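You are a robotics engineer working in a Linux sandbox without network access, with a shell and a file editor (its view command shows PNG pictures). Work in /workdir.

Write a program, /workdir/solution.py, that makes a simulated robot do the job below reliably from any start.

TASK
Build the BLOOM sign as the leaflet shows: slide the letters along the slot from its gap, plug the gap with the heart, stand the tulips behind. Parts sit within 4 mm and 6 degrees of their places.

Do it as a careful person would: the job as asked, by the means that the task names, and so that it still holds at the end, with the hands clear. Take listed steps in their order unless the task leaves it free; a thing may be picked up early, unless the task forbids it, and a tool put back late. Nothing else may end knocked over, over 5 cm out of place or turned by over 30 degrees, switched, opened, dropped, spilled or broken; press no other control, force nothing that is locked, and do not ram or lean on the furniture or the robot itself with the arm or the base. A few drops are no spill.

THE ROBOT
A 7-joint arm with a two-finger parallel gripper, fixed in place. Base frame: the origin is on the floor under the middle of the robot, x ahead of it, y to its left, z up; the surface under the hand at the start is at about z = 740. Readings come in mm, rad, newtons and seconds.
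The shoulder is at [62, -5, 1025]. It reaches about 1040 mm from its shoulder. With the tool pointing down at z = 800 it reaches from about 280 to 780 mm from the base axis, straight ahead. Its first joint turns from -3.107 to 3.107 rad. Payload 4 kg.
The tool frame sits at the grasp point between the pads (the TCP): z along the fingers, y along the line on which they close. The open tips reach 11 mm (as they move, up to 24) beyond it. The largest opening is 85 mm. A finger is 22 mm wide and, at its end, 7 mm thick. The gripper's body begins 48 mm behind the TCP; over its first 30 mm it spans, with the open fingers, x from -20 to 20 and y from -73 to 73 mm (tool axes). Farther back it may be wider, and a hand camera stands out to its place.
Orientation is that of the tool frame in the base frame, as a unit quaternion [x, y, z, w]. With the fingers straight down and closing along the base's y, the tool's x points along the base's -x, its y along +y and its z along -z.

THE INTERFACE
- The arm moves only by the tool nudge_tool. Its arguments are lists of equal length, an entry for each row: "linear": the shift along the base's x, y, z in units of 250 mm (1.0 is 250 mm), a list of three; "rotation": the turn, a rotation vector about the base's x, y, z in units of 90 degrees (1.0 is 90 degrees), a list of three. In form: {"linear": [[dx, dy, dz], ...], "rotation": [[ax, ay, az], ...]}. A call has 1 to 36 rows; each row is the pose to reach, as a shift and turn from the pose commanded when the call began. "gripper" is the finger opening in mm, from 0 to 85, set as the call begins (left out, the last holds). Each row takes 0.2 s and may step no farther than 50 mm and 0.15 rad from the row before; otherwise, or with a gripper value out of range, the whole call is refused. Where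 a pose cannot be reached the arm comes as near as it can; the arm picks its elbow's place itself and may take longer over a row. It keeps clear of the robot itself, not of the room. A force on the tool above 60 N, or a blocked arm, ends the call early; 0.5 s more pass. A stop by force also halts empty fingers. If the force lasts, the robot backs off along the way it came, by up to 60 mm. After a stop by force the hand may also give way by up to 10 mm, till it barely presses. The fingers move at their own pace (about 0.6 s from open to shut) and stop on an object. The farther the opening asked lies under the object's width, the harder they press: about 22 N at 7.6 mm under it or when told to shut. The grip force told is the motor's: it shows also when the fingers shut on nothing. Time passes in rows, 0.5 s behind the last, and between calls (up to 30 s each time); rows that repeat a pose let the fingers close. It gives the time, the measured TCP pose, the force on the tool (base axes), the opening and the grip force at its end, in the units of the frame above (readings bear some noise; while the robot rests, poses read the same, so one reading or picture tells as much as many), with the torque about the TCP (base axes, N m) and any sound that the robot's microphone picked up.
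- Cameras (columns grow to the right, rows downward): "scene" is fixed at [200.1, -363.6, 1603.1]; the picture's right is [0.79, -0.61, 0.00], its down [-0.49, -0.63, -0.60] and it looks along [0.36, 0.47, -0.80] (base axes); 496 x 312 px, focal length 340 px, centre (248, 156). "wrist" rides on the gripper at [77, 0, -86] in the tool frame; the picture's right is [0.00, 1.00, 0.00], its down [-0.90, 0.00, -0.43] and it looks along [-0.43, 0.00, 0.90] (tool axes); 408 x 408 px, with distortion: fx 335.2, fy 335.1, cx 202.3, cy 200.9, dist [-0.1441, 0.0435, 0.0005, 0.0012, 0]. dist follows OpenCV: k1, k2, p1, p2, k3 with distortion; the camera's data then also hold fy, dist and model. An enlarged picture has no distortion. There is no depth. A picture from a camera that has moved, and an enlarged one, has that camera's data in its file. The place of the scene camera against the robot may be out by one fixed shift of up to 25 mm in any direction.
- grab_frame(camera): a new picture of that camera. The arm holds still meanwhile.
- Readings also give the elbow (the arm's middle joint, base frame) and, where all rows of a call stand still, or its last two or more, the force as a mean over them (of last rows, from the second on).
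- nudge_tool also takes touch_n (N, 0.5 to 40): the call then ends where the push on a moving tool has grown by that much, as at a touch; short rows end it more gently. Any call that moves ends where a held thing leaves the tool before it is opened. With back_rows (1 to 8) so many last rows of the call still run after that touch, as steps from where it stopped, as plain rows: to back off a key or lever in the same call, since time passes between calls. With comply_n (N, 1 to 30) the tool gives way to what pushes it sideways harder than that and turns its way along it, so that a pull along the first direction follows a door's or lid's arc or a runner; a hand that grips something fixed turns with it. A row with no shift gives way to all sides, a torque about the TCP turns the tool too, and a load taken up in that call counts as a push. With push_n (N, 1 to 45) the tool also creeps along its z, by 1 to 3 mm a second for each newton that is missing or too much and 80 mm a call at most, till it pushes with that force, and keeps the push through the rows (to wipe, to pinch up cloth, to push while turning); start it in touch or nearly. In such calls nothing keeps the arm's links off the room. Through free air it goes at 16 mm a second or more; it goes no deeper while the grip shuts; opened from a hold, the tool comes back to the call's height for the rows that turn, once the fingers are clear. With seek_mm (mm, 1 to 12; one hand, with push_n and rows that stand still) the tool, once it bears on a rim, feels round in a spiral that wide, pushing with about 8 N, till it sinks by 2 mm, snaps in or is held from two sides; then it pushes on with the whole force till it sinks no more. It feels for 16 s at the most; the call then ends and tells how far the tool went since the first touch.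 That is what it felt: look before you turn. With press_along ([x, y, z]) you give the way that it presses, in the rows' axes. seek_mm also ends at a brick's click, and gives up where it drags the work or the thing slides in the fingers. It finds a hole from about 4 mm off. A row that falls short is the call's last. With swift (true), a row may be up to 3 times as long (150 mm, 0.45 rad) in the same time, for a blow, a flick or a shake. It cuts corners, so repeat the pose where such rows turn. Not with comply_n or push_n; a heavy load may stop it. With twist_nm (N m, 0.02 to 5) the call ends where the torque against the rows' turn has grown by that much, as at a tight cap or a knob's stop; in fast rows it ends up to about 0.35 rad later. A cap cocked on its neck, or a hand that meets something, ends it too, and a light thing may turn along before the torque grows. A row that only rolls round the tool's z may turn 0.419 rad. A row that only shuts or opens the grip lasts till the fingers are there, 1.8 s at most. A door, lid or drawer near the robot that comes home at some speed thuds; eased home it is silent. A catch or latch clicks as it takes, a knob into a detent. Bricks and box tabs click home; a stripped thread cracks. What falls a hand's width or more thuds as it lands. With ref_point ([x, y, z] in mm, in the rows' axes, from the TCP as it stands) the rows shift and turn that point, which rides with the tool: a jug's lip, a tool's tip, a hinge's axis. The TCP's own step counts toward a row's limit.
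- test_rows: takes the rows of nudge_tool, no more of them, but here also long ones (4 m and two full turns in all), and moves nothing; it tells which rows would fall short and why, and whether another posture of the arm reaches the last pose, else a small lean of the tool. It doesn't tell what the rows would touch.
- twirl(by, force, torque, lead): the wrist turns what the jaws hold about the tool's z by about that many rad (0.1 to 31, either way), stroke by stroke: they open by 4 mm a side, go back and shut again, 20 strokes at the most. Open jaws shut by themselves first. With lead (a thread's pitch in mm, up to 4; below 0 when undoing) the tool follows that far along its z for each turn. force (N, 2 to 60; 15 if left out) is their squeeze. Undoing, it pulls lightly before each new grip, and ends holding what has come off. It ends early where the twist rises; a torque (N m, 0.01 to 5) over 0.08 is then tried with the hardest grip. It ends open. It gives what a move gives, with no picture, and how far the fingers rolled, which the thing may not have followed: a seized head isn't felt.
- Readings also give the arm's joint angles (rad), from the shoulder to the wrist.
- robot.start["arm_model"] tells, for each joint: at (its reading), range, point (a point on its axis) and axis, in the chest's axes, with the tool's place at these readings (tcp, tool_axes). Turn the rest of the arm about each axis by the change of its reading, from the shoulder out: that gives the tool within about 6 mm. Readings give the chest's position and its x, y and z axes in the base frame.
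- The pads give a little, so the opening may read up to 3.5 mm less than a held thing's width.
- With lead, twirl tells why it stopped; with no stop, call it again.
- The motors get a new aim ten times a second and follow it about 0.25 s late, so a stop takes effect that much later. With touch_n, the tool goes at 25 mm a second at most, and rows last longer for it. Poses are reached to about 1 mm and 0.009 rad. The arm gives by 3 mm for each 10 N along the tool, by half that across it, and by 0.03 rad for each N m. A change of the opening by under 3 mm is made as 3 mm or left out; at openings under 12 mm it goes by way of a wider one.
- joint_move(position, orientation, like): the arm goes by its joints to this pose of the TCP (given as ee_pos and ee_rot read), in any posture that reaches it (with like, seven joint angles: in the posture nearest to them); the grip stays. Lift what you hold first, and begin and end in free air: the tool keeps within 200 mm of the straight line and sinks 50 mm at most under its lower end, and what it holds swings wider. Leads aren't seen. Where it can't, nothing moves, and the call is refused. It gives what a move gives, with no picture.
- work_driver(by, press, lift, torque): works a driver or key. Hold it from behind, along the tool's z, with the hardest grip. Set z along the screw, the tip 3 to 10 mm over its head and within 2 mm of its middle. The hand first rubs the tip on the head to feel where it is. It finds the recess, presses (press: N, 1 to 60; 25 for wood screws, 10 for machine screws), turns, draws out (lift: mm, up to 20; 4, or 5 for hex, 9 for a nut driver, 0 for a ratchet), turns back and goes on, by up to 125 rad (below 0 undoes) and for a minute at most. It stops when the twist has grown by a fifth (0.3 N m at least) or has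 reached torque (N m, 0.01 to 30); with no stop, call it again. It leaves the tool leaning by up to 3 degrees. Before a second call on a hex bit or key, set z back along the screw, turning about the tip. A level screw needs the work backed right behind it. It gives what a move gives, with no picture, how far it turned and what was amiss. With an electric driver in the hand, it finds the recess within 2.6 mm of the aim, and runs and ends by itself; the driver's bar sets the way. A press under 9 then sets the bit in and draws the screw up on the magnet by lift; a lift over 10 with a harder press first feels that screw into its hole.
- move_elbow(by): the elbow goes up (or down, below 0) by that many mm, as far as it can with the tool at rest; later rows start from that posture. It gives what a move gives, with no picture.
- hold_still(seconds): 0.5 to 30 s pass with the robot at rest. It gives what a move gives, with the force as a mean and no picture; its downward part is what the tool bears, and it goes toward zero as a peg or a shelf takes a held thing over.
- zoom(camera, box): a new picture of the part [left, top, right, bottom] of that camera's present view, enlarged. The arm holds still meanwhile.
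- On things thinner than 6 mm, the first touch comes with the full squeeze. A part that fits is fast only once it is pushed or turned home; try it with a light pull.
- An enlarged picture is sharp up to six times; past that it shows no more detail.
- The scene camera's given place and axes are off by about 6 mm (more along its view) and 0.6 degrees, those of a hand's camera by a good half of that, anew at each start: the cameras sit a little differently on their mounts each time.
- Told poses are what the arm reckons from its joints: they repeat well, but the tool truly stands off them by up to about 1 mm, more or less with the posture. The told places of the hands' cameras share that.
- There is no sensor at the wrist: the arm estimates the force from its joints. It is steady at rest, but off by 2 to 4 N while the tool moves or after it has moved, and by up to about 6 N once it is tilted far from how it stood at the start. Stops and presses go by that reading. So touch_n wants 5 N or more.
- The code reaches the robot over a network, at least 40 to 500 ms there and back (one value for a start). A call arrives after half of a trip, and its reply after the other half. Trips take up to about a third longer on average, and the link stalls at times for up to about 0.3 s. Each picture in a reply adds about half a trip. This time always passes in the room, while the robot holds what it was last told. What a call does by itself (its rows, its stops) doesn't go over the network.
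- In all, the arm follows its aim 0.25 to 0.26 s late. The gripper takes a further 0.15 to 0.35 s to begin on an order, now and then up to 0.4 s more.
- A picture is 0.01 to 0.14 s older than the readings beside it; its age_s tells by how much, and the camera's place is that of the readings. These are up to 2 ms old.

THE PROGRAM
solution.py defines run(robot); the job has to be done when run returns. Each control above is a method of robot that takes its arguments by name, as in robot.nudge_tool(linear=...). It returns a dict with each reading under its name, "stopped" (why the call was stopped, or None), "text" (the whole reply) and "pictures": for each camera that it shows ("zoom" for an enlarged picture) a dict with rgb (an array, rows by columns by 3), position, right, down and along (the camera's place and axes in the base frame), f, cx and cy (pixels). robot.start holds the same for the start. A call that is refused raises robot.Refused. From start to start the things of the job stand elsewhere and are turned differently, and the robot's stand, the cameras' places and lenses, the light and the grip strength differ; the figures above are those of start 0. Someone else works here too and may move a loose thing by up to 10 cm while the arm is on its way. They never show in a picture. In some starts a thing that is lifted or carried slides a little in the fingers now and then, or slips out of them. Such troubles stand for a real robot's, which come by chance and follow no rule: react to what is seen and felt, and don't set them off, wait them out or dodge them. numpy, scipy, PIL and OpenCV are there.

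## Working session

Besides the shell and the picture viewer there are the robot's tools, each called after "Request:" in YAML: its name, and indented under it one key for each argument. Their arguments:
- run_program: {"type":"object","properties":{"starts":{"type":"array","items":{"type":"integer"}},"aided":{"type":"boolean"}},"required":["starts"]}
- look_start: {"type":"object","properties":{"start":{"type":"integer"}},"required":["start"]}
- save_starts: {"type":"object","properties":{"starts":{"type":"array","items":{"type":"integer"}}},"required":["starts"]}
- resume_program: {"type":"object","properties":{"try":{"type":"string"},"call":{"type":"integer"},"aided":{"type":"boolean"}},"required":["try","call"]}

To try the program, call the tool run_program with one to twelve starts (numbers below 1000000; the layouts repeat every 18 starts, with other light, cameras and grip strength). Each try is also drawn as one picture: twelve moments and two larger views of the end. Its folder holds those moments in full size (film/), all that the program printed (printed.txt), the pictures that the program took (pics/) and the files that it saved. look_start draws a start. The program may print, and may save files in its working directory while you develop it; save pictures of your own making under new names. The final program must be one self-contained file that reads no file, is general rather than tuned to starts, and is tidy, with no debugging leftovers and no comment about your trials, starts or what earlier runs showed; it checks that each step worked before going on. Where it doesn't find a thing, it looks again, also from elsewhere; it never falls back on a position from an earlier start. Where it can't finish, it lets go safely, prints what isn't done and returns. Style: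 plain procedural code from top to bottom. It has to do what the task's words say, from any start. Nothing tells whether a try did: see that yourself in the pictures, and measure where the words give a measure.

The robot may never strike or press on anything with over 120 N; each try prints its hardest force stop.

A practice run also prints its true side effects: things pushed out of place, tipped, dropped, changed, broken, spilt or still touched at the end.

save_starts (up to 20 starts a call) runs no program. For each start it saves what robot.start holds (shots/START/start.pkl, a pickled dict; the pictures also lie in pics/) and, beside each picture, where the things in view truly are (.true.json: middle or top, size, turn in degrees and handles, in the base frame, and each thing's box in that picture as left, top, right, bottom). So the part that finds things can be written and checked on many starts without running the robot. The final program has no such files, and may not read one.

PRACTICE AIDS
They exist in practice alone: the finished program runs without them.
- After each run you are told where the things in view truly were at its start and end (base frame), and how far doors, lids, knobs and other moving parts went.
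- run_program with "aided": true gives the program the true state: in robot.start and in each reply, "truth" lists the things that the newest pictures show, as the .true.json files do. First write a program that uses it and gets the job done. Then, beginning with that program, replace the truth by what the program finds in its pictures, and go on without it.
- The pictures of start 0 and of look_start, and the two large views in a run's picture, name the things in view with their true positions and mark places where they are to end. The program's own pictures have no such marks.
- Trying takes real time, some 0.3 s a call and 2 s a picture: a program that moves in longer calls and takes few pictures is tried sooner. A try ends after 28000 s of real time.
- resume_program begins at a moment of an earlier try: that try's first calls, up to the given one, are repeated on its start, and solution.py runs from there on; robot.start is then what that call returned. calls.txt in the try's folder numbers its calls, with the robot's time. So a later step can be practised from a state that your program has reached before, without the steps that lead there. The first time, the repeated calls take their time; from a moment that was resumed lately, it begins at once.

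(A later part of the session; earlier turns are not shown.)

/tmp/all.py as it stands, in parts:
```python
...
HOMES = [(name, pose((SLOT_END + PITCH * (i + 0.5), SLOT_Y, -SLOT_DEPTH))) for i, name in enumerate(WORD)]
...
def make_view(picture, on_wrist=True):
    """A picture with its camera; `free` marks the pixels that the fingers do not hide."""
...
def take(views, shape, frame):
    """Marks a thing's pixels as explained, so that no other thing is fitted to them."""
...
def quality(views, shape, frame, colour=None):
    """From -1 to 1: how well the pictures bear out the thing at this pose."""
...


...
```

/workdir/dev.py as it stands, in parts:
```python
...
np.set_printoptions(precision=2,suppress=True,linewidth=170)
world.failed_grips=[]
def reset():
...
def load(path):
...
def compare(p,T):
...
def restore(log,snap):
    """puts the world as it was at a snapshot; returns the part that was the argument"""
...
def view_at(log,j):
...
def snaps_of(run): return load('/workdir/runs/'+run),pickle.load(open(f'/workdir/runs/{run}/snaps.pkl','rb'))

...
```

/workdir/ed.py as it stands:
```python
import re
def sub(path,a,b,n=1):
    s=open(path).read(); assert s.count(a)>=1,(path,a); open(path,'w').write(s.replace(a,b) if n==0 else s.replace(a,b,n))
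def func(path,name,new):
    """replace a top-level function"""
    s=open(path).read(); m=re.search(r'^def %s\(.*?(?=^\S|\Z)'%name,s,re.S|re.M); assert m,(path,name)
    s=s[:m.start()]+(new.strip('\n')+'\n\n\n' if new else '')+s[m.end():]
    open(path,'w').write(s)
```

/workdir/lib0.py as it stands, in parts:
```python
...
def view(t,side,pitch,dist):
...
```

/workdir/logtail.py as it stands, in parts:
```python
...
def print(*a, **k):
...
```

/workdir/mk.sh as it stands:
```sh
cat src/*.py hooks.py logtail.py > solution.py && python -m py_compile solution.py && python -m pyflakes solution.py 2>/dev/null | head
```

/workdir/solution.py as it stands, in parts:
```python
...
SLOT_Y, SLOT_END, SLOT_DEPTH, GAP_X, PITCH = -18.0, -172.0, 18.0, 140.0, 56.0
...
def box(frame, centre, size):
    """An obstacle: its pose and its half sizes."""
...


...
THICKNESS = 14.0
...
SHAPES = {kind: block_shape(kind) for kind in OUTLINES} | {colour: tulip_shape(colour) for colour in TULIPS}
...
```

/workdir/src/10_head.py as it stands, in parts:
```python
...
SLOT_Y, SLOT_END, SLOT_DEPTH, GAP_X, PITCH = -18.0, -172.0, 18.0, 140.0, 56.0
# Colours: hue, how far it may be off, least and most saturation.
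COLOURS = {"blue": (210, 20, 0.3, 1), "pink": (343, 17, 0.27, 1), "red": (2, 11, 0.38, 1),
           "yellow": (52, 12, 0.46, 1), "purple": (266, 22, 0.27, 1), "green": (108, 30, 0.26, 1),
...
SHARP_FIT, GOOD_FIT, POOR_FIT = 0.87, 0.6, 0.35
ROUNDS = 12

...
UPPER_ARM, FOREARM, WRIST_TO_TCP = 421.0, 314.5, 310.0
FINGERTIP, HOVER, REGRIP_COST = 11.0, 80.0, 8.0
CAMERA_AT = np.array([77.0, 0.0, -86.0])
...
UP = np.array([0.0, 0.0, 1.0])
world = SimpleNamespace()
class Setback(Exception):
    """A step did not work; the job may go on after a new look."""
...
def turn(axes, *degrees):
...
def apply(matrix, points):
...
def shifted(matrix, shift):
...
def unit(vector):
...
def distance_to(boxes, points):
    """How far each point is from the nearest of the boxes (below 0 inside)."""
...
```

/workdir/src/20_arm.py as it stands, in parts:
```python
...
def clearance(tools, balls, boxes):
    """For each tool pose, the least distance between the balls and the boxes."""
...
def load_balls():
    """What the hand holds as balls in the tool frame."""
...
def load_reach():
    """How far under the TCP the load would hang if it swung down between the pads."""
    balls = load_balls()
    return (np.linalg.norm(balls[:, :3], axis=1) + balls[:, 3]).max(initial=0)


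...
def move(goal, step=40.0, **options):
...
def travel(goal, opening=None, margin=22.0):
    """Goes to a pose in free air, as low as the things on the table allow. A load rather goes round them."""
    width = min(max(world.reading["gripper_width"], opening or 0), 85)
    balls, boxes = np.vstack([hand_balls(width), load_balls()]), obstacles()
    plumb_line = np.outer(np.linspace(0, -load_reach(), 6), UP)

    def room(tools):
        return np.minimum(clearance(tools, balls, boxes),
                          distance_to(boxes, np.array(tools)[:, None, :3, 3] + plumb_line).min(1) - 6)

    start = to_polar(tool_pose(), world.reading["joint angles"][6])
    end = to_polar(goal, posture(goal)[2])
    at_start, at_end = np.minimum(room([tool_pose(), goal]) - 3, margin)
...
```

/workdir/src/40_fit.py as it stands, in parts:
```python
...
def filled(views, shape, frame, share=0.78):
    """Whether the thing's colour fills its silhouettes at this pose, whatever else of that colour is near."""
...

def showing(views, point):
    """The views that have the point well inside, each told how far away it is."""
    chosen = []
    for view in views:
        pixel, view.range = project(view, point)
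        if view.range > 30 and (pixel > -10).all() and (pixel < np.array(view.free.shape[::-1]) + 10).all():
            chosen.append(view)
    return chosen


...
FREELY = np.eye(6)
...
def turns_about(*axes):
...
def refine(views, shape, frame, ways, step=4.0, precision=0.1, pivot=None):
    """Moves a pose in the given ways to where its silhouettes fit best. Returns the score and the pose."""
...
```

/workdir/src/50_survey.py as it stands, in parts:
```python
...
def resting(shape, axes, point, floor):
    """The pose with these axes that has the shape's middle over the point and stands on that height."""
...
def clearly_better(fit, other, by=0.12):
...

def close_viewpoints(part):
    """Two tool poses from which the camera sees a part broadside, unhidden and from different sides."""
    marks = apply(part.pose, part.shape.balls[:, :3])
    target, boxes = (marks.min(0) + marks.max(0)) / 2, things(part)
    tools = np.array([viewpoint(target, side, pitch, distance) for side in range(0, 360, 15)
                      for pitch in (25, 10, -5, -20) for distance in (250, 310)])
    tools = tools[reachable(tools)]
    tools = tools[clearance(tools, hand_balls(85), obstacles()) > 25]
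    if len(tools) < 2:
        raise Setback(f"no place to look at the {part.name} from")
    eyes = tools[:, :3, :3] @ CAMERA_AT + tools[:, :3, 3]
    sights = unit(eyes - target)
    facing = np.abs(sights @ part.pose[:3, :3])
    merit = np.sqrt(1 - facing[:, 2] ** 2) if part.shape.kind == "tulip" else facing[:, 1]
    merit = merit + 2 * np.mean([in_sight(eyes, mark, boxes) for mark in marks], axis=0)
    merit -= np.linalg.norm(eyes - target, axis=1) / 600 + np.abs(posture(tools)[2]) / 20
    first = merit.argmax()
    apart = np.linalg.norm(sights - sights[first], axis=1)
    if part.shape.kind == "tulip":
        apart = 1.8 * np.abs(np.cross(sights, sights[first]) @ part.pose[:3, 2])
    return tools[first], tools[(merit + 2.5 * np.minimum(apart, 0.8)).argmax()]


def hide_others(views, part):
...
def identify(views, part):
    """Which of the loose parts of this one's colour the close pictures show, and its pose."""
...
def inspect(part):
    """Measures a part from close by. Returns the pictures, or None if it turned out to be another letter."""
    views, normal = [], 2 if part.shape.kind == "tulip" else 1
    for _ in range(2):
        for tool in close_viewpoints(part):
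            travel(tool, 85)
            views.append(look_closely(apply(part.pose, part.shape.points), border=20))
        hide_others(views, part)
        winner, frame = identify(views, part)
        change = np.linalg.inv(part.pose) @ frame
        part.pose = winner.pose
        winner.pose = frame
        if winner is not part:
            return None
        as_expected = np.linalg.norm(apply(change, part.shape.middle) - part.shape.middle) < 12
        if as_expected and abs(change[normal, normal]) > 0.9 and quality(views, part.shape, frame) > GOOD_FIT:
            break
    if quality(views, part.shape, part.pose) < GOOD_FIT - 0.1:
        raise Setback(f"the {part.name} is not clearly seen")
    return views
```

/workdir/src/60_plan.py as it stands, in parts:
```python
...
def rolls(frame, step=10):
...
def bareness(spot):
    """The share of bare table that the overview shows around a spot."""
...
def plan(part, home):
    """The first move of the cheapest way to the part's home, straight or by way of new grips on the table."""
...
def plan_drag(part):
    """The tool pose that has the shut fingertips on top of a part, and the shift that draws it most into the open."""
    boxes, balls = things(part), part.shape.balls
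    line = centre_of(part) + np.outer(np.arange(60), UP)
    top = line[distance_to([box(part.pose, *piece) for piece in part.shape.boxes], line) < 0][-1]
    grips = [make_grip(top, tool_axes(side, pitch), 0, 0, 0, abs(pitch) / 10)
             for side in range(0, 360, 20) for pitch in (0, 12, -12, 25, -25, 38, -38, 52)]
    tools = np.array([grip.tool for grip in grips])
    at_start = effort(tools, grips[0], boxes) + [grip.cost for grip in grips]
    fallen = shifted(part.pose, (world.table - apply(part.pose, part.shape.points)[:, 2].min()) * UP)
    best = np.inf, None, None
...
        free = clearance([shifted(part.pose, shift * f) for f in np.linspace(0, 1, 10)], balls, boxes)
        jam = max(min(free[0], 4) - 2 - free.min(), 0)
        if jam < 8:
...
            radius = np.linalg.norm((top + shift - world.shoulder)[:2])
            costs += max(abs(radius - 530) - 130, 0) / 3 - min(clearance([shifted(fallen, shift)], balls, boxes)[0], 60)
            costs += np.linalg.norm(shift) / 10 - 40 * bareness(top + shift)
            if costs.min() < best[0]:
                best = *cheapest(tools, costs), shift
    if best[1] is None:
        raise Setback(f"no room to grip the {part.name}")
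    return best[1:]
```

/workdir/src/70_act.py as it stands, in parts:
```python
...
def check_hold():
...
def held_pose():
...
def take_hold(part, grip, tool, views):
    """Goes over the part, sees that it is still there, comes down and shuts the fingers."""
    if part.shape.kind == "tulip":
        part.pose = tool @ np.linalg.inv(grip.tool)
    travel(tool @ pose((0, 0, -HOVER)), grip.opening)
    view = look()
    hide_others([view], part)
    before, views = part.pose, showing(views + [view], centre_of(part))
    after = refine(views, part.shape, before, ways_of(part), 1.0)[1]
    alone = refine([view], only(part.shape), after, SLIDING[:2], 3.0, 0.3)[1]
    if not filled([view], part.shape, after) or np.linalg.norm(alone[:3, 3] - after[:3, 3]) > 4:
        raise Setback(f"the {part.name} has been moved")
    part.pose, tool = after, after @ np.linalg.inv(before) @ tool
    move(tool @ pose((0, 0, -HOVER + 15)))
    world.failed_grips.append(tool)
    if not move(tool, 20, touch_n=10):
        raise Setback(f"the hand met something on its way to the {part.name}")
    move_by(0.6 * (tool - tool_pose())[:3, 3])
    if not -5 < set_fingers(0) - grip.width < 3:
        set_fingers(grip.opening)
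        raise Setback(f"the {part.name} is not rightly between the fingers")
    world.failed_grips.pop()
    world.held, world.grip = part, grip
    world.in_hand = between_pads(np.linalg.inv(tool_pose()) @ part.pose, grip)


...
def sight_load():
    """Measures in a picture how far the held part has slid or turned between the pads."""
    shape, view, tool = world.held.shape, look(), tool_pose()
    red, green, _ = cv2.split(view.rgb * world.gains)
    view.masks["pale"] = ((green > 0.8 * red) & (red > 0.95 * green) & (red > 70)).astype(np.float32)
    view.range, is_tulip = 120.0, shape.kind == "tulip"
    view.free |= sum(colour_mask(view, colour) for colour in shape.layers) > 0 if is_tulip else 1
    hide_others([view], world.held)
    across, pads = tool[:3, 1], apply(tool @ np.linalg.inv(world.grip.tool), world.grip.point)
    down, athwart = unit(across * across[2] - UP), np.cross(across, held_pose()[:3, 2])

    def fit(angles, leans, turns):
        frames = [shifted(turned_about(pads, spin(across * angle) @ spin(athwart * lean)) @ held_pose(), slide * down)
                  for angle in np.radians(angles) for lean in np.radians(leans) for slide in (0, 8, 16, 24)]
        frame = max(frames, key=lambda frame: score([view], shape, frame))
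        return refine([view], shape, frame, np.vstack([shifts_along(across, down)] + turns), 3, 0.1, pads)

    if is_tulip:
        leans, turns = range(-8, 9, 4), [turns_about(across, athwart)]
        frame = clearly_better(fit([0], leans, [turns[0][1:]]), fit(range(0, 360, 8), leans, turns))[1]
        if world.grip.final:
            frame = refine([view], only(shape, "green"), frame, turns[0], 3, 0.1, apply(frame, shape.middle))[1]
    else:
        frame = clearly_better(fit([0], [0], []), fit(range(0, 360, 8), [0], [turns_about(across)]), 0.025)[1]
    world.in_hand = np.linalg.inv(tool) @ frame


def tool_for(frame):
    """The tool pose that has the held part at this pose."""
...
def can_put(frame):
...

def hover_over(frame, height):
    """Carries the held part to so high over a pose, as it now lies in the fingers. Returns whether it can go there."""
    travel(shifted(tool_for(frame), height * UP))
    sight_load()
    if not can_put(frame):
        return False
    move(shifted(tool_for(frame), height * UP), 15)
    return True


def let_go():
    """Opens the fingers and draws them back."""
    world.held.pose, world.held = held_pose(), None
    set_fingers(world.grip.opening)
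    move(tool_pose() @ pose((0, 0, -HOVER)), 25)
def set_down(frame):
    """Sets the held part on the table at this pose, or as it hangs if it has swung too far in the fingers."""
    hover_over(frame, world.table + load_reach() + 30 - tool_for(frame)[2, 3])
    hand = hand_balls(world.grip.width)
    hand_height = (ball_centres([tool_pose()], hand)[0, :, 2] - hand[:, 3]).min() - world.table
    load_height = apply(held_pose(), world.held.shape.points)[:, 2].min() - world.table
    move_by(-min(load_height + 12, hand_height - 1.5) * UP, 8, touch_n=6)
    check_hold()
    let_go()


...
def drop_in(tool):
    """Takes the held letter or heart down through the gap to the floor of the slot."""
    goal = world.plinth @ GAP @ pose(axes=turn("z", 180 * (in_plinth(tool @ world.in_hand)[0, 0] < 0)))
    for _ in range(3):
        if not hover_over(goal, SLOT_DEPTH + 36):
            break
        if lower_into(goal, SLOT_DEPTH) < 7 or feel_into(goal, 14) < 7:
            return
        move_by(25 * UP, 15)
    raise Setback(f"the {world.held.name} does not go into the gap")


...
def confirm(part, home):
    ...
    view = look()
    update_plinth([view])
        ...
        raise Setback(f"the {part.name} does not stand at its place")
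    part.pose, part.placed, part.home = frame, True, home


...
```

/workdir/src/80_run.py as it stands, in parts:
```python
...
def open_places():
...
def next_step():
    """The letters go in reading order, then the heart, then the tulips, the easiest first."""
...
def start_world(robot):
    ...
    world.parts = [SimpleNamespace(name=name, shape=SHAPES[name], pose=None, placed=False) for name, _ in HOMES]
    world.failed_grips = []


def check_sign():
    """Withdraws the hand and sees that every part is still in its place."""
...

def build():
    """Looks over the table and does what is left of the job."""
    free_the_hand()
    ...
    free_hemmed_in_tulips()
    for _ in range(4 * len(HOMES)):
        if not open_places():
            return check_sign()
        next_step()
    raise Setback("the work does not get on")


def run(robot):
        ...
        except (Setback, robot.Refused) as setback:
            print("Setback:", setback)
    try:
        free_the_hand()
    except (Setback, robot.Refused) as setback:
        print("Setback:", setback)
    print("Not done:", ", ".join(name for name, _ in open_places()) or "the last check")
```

```bash
cd /workdir && cat mkres.py; python - <<'E'
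from ed import *
sub('src/10_head.py','"pink": (343, 17, 0.27, 1)','"pink": (331, 30, 0.27, 1)')
sub('src/10_head.py','ROUNDS = 12','ROUNDS, TIME_LIMIT = 12, 2400.0')
sub('src/10_head.py','FINGERTIP, HOVER, REGRIP_COST = 11.0, 80.0, 8.0','FINGERTIP, HOVER, SLIP, REGRIP_COST = 11.0, 80.0, 24.0, 8.0')
sub('src/20_arm.py','''    """How far under the TCP the load would hang if it swung down between the pads."""
    balls = load_balls()
    return (np.linalg.norm(balls[:, :3], axis=1) + balls[:, 3]).max(initial=0)''','''    """How far under the TCP the load would hang if it swung and slid down between the pads."""
    balls = load_balls()
    return (np.linalg.norm(balls[:, :3], axis=1) + balls[:, 3] + SLIP).max(initial=0)''')
sub('src/20_arm.py','np.linspace(0, -load_reach(), 6)','np.linspace(0, -load_reach(), 7)')
# looking again from elsewhere, and leniency
sub('src/50_survey.py','''def close_viewpoints(part):
    """Two tool poses from which the camera sees a part broadside, unhidden and from different sides."""''','''def close_viewpoints(part, earlier):
    """Two tool poses from which the camera sees a part broadside, unhidden and from sides not yet tried."""''')
sub('src/50_survey.py','''    first = merit.argmax()
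''','''    for view in earlier:
        merit -= 2 * np.maximum(0.35 - np.linalg.norm(sights - unit(view.eye - target), axis=1), 0)
    first = merit.argmax()
''')
sub('src/50_survey.py','for tool in close_viewpoints(part):','for tool in close_viewpoints(part, views):')
sub('src/50_survey.py','''< GOOD_FIT - 0.1:''','''< GOOD_FIT - 0.1 - lenience():''')
sub('src/40_fit.py','''def showing(''','''def lenience():
    """After setbacks without headway, pictures are trusted that glare or deep shade has made poorer."""
    return min(0.05 * world.setbacks, 0.2)


def showing(''')
sub('src/70_act.py','''    if not filled([view], part.shape, after) or np.linalg.norm(alone[:3, 3] - after[:3, 3]) > 4:''',
'''    if not filled([view], part.shape, after, 0.78 - lenience()) or np.linalg.norm((alone - after)[:3, 3]) > 4:''')
sub('src/70_act.py','''    part.pose, part.placed, part.home = frame, True, home
''','''    part.pose, part.placed, part.home, world.setbacks = frame, True, home, 0
''')
# sighting the load until it is steady
sub('src/70_act.py','''        frame = clearly_better(fit([0], [0], []), fit(range(0, 360, 8), [0], [turns_about(across)]), 0.025)[1]
    world.in_hand = np.linalg.inv(tool) @ frame
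''','''        best = clearly_better(fit([0], [0], []), fit(range(0, 360, 8), [0], [turns_about(across)]), 0.025)
        frame = clearly_better(best, refine([view], shape, best[1], FREELY, 8, 0.3))[1]
    change = apply(frame, shape.points) - apply(held_pose(), shape.points)
    world.in_hand = np.linalg.inv(tool) @ frame
    return np.linalg.norm(change, axis=1).max()
''')
sub('src/70_act.py','''    """Measures in a picture how far the held part has slid or turned between the pads."""''','''    """Measures in a picture how the held part lies between the pads. Returns how far it has slid or swung."""''')
func('src/70_act.py','hover_over','''
def hover_over(frame, height):
    """Carries the held part to so high over a pose, as it now lies in the fingers. Returns whether it can go there."""
    travel(shifted(tool_for(frame), height * UP))
    for _ in range(3):
        slip = sight_load()
        if not can_put(frame):
            break
        move(shifted(tool_for(frame), height * UP), 15)
        check_hold()
        if slip < 10:
            return True
    return False
''')
sub('src/70_act.py','world.table + load_reach() + 30 - tool_for(frame)[2, 3]','world.table + load_reach() + 16 - tool_for(frame)[2, 3]')
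sub('src/70_act.py','''        if not hover_over(goal, SLOT_DEPTH + 36):
            break
''','''        if not hover_over(goal, SLOT_DEPTH + 30 + SLIP) or (world.in_hand @ world.grip.tool)[:3, :3].trace() < 2.85:
            raise Setback(f"the {world.held.name} has swung too far in the fingers")
''')
# drags
sub('src/60_plan.py','''    best = np.inf, None, None
    for shift in (length * turn("z", way)[0] for way in range(0, 360, 20) for length in (22, 40, 70, 110)):
''','''    caught_in_slot = distance_to(world.furniture[:1], apply(part.pose, part.shape.points)).min() < -3
    ways = rolls(world.plinth, 180 if caught_in_slot else 20)[:, :3, 0]
    tried = [way for start, way in world.drags if np.linalg.norm(start - top) < 12]
    best = np.inf, None, None
    for way, shift in ((way, length * way) for way in ways for length in (22, 40, 70, 110)):
''')
sub('src/60_plan.py','''            costs += np.linalg.norm(shift) / 10 - 40 * bareness(top + shift)
''','''            costs += np.linalg.norm(shift) / 10 - 40 * bareness(top + shift) + 90 * sum(way @ old > 0.7 for old in tried)
''')
sub('src/60_plan.py','''        raise Setback(f"no room to grip the {part.name}")
    return best[1:]''','''        raise Setback(f"no room to grip the {part.name}")
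    world.drags.append((top, unit(best[2])))
    return best[1:]''')
sub('src/80_run.py','''    world.failed_grips = []
''','''    world.failed_grips, world.drags, world.setbacks = [], [], 0
''')
sub('src/80_run.py','''    for _ in range(4 * len(HOMES)):
        if not open_places():
            return check_sign()
        next_step()
    raise Setback("the work does not get on")
''','''    while open_places():
        if out_of_time():
            raise Setback("the work does not get on")
        next_step()
    check_sign()
''')
sub('src/80_run.py','''def build():''','''def out_of_time():
    return world.reading["time_s"] > TIME_LIMIT


def build():''')
sub('src/80_run.py','''            print("Setback:", setback)
    try:''','''            print("Setback:", setback)
            world.setbacks += 1
        if out_of_time():
            break
    try:''')
sub('dev.py','world.failed_grips=[]','world.failed_grips=[]; world.drags=[]; world.setbacks=0')
E
awk 'length>120{print FILENAME": "FNR": "length}' src/*.py; sed -n '/^def plan_drag/,$p' src/60_plan.py; python t46.py; cat t37.py
```

```text
import sys,pickle,os,base64
run,call=sys.argv[1],int(sys.argv[2]); S=pickle.load(open(f'/workdir/runs/{run}/snaps.pkl','rb'))
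sn=[s for s in S if s[0]<=call+1][-1]; os.system('sh mk.sh')
open('solution.py','a').write(f'''
import base64
_sw=start_world
def start_world(robot):
    _sw(robot); vars(world).update(_pk.loads(base64.b64decode({base64.b64encode(pickle.dumps(sn[2]))!r})))
    for p in world.parts:
        p.shape=SHAPES[p.name]
        if p.placed: p.home=next(h for n,h in HOMES if n==p.name and np.allclose(h,p.home))
    world.held=None; world.overview=[None]
''')
print(sn[0],sn[1])
src/60_plan.py: 178: 121
def plan_drag(part):
    """The tool pose that has the shut fingertips on top of a part, and the shift that draws it most into the open."""
    boxes, balls = things(part), part.shape.balls
    line = centre_of(part) + np.outer(np.arange(60), UP)
    top = line[distance_to([box(part.pose, *piece) for piece in part.shape.boxes], line) < 0][-1]
    grips = [make_grip(top, tool_axes(side, pitch), 0, 0, 0, abs(pitch) / 10)
             for side in range(0, 360, 20) for pitch in (0, 12, -12, 25, -25, 38, -38, 52)]
    tools = np.array([grip.tool for grip in grips])
    at_start = effort(tools, grips[0], boxes) + [grip.cost for grip in grips]
    fallen = shifted(part.pose, (world.table - apply(part.pose, part.shape.points)[:, 2].min()) * UP)
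    caught_in_slot = distance_to(world.furniture[:1], apply(part.pose, part.shape.points)).min() < -3
    ways = rolls(world.plinth, 180 if caught_in_slot else 20)[:, :3, 0]
    tried = [way for start, way in world.drags if np.linalg.norm(start - top) < 12]
    best = np.inf, None, None
    for way, shift in ((way, length * way) for way in ways for length in (22, 40, 70, 110)):
        free = clearance([shifted(part.pose, shift * f) for f in np.linspace(0, 1, 10)], balls, boxes)
        jam = max(min(free[0], 4) - 2 - free.min(), 0)
        if jam < 8:
            costs = at_start + 10 * jam + sum(effort(shifted(tools, shift * f), grips[0], boxes) for f in (0.5, 1))
            radius = np.linalg.norm((top + shift - world.shoulder)[:2])
            costs += max(abs(radius - 530) - 130, 0) / 3 - min(clearance([shifted(fallen, shift)], balls, boxes)[0], 60)
            costs += np.linalg.norm(shift) / 10 - 40 * bareness(top + shift) + 90 * sum(way @ old > 0.7 for old in tried)
            if costs.min() < best[0]:
                best = *cheapest(tools, costs), shift
    if best[1] is None:
        raise Setback(f"no room to grip the {part.name}")
    world.drags.append((top, unit(best[2])))
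    return best[1:]


[ 0.6 -1.  -0.2] tilt 0.0 yaw 0.2
[ 1.3 -0.3 -0.2] tilt 0.0 yaw -1.0 0.9269253177557248 [np.float64(0.96), np.float64(0.89)] [1.05 1.1  1.14]
[ 1.3 -0.4 -0.2] tilt 0.0 yaw -0.3
[ 1.1 -0.3 -0.2] tilt 0.0 yaw 0.0 0.9344045709738336 [np.float64(0.97), np.float64(0.9)] [1.05 1.1  1.14]
exec(open("dev.py").read())
ims=[]
for r in sys.argv[1:]:
    log,S=snaps_of(r)
    for sn in S:
        if sn[1]!='sight_load': continue
        restore(log,sn)
        if world.held.shape.kind!='tulip' or not world.grip.final: continue
        v=view_at(log,sn[0]); look=lambda: v
        before=held_pose(); sight_load(); after=held_pose()
        t=[t for t in v.truth if t['name']==NAMES[world.held.name]][0]
        e=lambda p: np.linalg.norm(apply(p,[0,0,72])-t['centre'])
        f=lambda p: f"{e(p):.1f}/{score([v],world.held.shape,p):.0f}"
        print(r[9:],sn[0],f(before),f(after),end=' | ')
        if e(after)>2.6:
            im=overlay(v,[(world.held.shape,after)],2)[40:720,208:608]; m=cv2.resize(colour_mask(v,'green'),None,fx=2,fy=2)[40:720,208:608]>0; im[m]=im[m]*.7+(0,70,70); cv2.putText(im,f'{r[9:]} {sn[0]}',(5,15),0,.5,(255,255,255)); ims.append(im)
montage(ims,6,size=500)
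```

```bash
cd /workdir && python - <<'E'
from ed import *
sub('src/60_plan.py','''            radius = np.linalg.norm((top + shift - world.shoulder)[:2])
            costs += max(abs(radius - 530) - 130, 0) / 3 - min(clearance([shifted(fallen, shift)], balls, boxes)[0], 60)
            costs += np.linalg.norm(shift) / 10 - 40 * bareness(top + shift) + 90 * sum(way @ old > 0.7 for old in tried)
''','''            radius = np.linalg.norm((top + shift - world.shoulder)[:2])
            costs += max(abs(radius - 530) - 130, 0) / 3 - min(clearance([shifted(fallen, shift)], balls, boxes)[0], 60)
            costs += np.linalg.norm(shift) / 10 - 40 * bareness(top + shift)
            costs += 90 * sum(way @ old > 0.7 for old in tried)
''')
E
cat > t49.py <<'E'
exec(open("dev.py").read())
E=[]
for r in sorted(glob.glob('runs/02[123]_*')):
    if not os.path.exists(r+'/log.pkl'): continue
    log,S=snaps_of(r[5:])
    for sn in S:
        if sn[1]!='sight_load': continue
        restore(log,sn)
        if world.held.shape.kind=='tulip': continue
        v=view_at(log,sn[0]); look=lambda: v
        slip=sight_load(); p=world.held; p.pose=held_pose(); c=compare(p,v.truth)
        import re
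        x=np.abs([float(a) for a in re.findall(r'-?\d+\.\d*',c)]); E.append(x[:4].max())
        if x[:4].max()>3.2 or slip>10: print(r[5:],sn[0],p.name,'slip %.0f'%slip,c,'tr %.2f'%(world.in_hand @ world.grip.tool)[:3, :3].trace())
print(len(E),np.percentile(E,[50,90,99]))
E
cat > t50.py <<'E'
exec(open("dev.py").read())
log,S=snaps_of('022_start18'); sn=[s for s in S if s[1]=='inspect'][4]; part=restore(log,sn); print(part.name)
def pic(n):
    p=json.load(open(f'runs/023_start18/pics/{n}.json')); p['rgb']=cv2.imread(f'runs/023_start18/pics/{n}.png')[:,:,::-1].copy()
    v=make_view(p); v.free[:]=1; return v
world.overview=[view_at(log,j) for j in range(sn[0]) if log[j]['call']=='grab_frame' and log[j]['tag']=='survey_pictures'][:11]
V=[pic('261_zoom'),pic('264_zoom')]
part.pose=resting(part.shape,world.plinth[:3,:3]@part.shape.rests[2],np.array([612,17,0.]),770)
hide_others(V,part); w,f=identify(V,part); part.pose=f
print(apply(f,[0,0,41.5]),quality(V,part.shape,f),distance_to(world.furniture[:1], apply(part.pose, part.shape.points)).min())
home=HOMES[3][1]; print(plan(part,home).cost)
for k in range(2):
    t,s=plan_drag(part); print(t[:3,2],world.plinth[:3,:3].T@s)
    keep=part.pose; part.pose=shifted(keep,s); st=plan(part,home); print(' then',st.cost,st.grip.width,st.take[:3,2]); part.pose=keep
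E
(python t49.py > /tmp/a1 2>&1 & python t50.py > /tmp/a2 2>&1; wait; cat /tmp/a1 /tmp/a2)
```

```text
021_start20 74 B slip 4 [-0.5 -1.6  4.1] tilt -0.5 yaw -0.1 tr 3.00
021_start9 62 B slip 21 [ 0.9  0.9 -0.8] tilt -0.6 yaw 0.0 tr 3.00
022_start18 156 O slip 67 [ 6.4 -4.5 -4.8] tilt -21.5 yaw 7.7 tr 2.68
022_start18 246 heart slip 11 [-0.9 -0.2 -2.3] tilt -4.0 yaw -0.1 tr 3.00
022_start22 49 B slip 3 [ 1.3 -1.3  3.4] tilt 0.1 yaw 0.9 tr 3.00
023_start21 73 L slip 34 [-1.3  0.6 -0.2] tilt -0.7 yaw 0.3 tr 3.00
023_start26 105 O slip 13 [ 0.6  0.8 -0. ] tilt 0.4 yaw 0.3 tr 3.00
023_start31 73 B slip 1 [-0.7 -0.8  3.5] tilt -1.9 yaw -0.2 tr 3.00
023_start31 214 heart slip 14 [-1.5 -0.5  1.7] tilt -1.0 yaw -0.2 tr 3.00
023_start35 268 M slip 18 [ 1.1  0.7 -0.4] tilt -1.9 yaw -0.1 tr 3.00
023_start35 299 heart slip 16 [ 0.  -0.8  1.4] tilt 0.4 yaw 0.0 tr 3.00
165 [1.3  2.16 4.04]
O
Traceback (most recent call last):
  File "/workdir/t50.py", line 7, in <module>
    V=[pic('261_zoom'),pic('264_zoom')]
       ~~~^^^^^^^^^^^^
  File "/workdir/t50.py", line 5, in pic
    v=make_view(p); v.free[:]=1; return v
  File "<string>", line 477, in make_view
cv2.error: OpenCV(4.12.0) /io/opencv/modules/imgproc/src/drawing.cpp:1912: error: (-215:Assertion failed) radius >= 0 && thickness <= MAX_THICKNESS && 0 <= shift && shift <= XY_SHIFT in function 'circle'
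```

```bash
cd /workdir && sed -i 's/    v=make_view(p); v.free\[:\]=1; return v/    v=make_view(p,False); v.on_wrist=True; mount_camera(v,world.camera_fix); return v/' t50.py && python t50.py
```

```text
O
[606.29  12.47 779.86] 0.9211115521192087 0.0
inf
[ 0.  0. -1.] [  19.1  -108.33    0.  ]
 then 25.768643872875067 56 [ 0.01  0.   -1.  ]
[ 0.  0. -1.] [84.26 70.71  0.  ]
 then 28.20626604555283 56 [ 0.01  0.   -1.  ]
```

```bash
cd /workdir && python - <<'E'
from ed import *
sub('src/60_plan.py','''    caught_in_slot = distance_to(world.furniture[:1], apply(part.pose, part.shape.points)).min() < -3
    ways = rolls(world.plinth, 180 if caught_in_slot else 20)[:, :3, 0]
    tried = [way for start, way in world.drags if np.linalg.norm(start - top) < 12]
''','''    slot = box(world.plinth, (0, SLOT_Y, 0), (-2 * SLOT_END, THICKNESS + 4, 6))
    barred = [way for start, way in world.drags if np.linalg.norm(start - top) < 12]
    ways = rolls(world.plinth, 20)[:, :3, 0]
    if np.sum(distance_to([slot], apply(part.pose, part.shape.points)) < 0) > 2:
        barred += [world.plinth[:3, 1], -world.plinth[:3, 1]]
''')
sub('src/60_plan.py','''            costs += 90 * sum(way @ old > 0.7 for old in tried)
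''','''            costs += sum(120 * max(way @ other, 0) for other in barred)
''')
sub('src/60_plan.py','''    """The tool pose that has the shut fingertips on top of a part, and the shift that draws it most into the open."""''','''    """The tool pose that has the shut fingertips on top of a part, and the shift that draws it most into the open.

    Ways that have failed before are shunned, and so are those across the slot if the part has caught in it.
    """''')
E
python t50.py; cat > mkres2.py <<'E'
import sys,pickle,os,base64
S=pickle.load(open('/workdir/runs/022_start18/snaps.pkl','rb')); sn=[s for s in S if s[1]=='inspect'][4]; os.system('sh mk.sh')
open('solution.py','a').write(f'''
import base64
_sw=start_world
def start_world(robot):
    _sw(robot); vars(world).update(_pk.loads(base64.b64decode({base64.b64encode(pickle.dumps(sn[2]))!r})))
    for p in world.parts:
        p.shape=SHAPES[p.name]
        if p.placed: p.home=next(h for n,h in HOMES if n==p.name and np.allclose(h,p.home))
    world.held=None; world.overview=[None]
''')
E
python mkres2.py
```

```text
O
[606.29  12.47 779.86] 0.9211115521192087 0.0
inf
[ 0.  0. -1.] [22. -0.  0.]
 then 37.38383237530042 56 [-0.4  -0.   -0.92]
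[ 0.21  0.   -0.98] [-103.37   37.62    0.  ]
 then 28.40258037443133 56 [ 0.01  0.   -1.  ]
```

```bash
cd /workdir && python - <<'E'
from ed import *
sub('src/60_plan.py','''            costs += max(abs(radius - 530) - 130, 0) / 3 - min(clearance([shifted(fallen, shift)], balls, boxes)[0], 60)
            costs += np.linalg.norm(shift) / 10 - 40 * bareness(top + shift)
            costs += sum(120 * max(way @ other, 0) for other in barred)
''','''            costs += max(abs(radius - 530) - 130, 0) / 3 + np.linalg.norm(shift) / 10 - 40 * bareness(top + shift)
            costs -= min(clearance([shifted(fallen, shift)], balls, boxes)[0], 60)
            costs -= min(clearance([shifted(part.pose, shift)], balls, boxes[len(world.furniture):])[0], 45) / 2
            costs += sum(120 * max(way @ other, 0) for other in barred)
''')
E
python t50.py; python mkres2.py; awk 'length>120{print FILENAME": "FNR": "length}' src/*.py
```

```text
O
[606.29  12.47 779.86] 0.9211115521192087 0.0
inf
[ 0.  0. -1.] [22. -0.  0.]
 then 37.38383237530042 56 [-0.4  -0.   -0.92]
[ 0.21  0.   -0.98] [-103.37   37.62    0.  ]
 then 28.40258037443133 56 [ 0.01  0.   -1.  ]
```

Request:
resume_program:
  try: "023_start18"
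  call: 168
  aided: true

```text
start 18: the program ran to its end; ended at 999 s after 276 calls; force stops 0; side effects: none; picture: runs/024_start18/film.png
truly, at the start (base frame, mm): sign letter b middle [618.0, -272.0, 782.0], turned -118.0 degrees; sign letter l middle [533.0, -235.0, 782.0], turned 83.0 degrees; sign letter o middle [549.0, 403.0, 781.0], turned 142.0 degrees; sign letter o middle [436.0, 275.0, 781.0], turned -98.0 degrees; sign letter m middle [688.0, -226.0, 782.0], turned -96.0 degrees; heart block middle [795.0, 19.0, 771.0], turned 23.0 degrees; red wooden tulip middle [708.0, -82.0, 751.0], turned 91.0 degrees; yellow wooden tulip middle [720.0, 168.0, 751.0], turned -90.0 degrees; purple wooden tulip middle [711.0, 52.0, 818.0], turned -90.0 degrees; slotted sign plinth middle [590.0, 40.0, 755.0], turned -90.0 degrees; drying block middle [709.0, 53.0, 755.0], turned -90.0 degrees
truly, at the end (base frame, mm): sign letter b middle [573.0, 185.0, 794.0], turned -90.0 degrees; sign letter l middle [573.0, 129.0, 794.0], turned -90.0 degrees; sign letter o middle [572.0, 73.0, 793.0], turned 90.0 degrees; sign letter o middle [573.0, 18.0, 793.0], turned -90.0 degrees; sign letter m middle [573.0, -39.0, 794.0], turned -90.0 degrees; heart block middle [573.0, -99.0, 783.0], turned -90.0 degrees; red wooden tulip middle [615.0, 152.0, 820.0], turned 176.0 degrees; yellow wooden tulip middle [614.0, 41.0, 820.0], turned -180.0 degrees; purple wooden tulip middle [614.0, -71.0, 820.0], turned 40.0 degrees; slotted sign plinth middle [591.0, 41.0, 755.0], turned -90.0 degrees; drying block middle [709.0, 53.0, 755.0], turned -90.0 degrees
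[276] The sign is built.
[276] rims 2 parks 4 tilts [0, 0, 0] real 975
```

```bash
cd /workdir && cat runs/024_start18/notes.txt | cut -c1-140
```

```text
[23] take_stock B* L* O* O M heart red yellow purple
[27] inspect O err[1.4, 0.5, 2.9] tilt 93.7/90 dyaw 0.8
[27] plan_drag O [0.0, -40.0, 0.0] [0.0, 0.0, -1.0]
[55] take_stock B* L* O* O M heart red yellow purple
[59] inspect O err[0.9, -0.6, 2.9] tilt 93.7/90 dyaw 0.5
[65] take_hold O w 55.9 s 12 tilt 24
[68] sight_load O moved [0.5, -0.8, 1.2] turned 0 err[-0.1, 0.6, -0.9] tilt 93.6/97 dyaw -1.2
[72] set_down ok
[82] take_hold O w 55.6 s 12 tilt 44
[89] set_down ok
[99] take_hold O w 13.6 s 50 tilt 0
[126] take_hold M w 13.6 s 50 tilt 0
[129] sight_load M moved [0.0, 1.2, 6.2] turned 0 err[-0.5, 0.7, -1.5] tilt 0.2/0 dyaw -0.3
[134] lower_into short -2.2 F [2.3, 0.2, -0.2]
[138] slide_home end [-2.1, -0.3, -1.7]
[151] take_hold heart w 13.9 s 42 tilt 13
[171] take_hold purple w 30.8 s 124 tilt 22
[182] lower_into short 21.1 F [1.9, 0.5, 0.7]
[200] take_hold red w 8.0 s 82 tilt 0
[203] sight_load red moved [0.0, -0.5, 3.9] turned 0 err[0.3, 1.0, -4.0] tilt 84.5/85
[207] set_down ok
[218] take_hold red w 31.6 s 124 tilt 52
[243] take_hold yellow w 8.0 s 23 tilt 6
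[249] set_down ok
[253] inspect yellow err[0.1, 0.9, -1.6] tilt 82.9/85
[259] take_hold yellow w 31.6 s 124 tilt 52
The sign is built.
rims 2 parks 4 tilts [0, 0, 0] real 975
```

```bash
cd /workdir && sh mk.sh && mkdir -p keep && cat src/*.py > keep/v24.py
```

```text
(no output)
```

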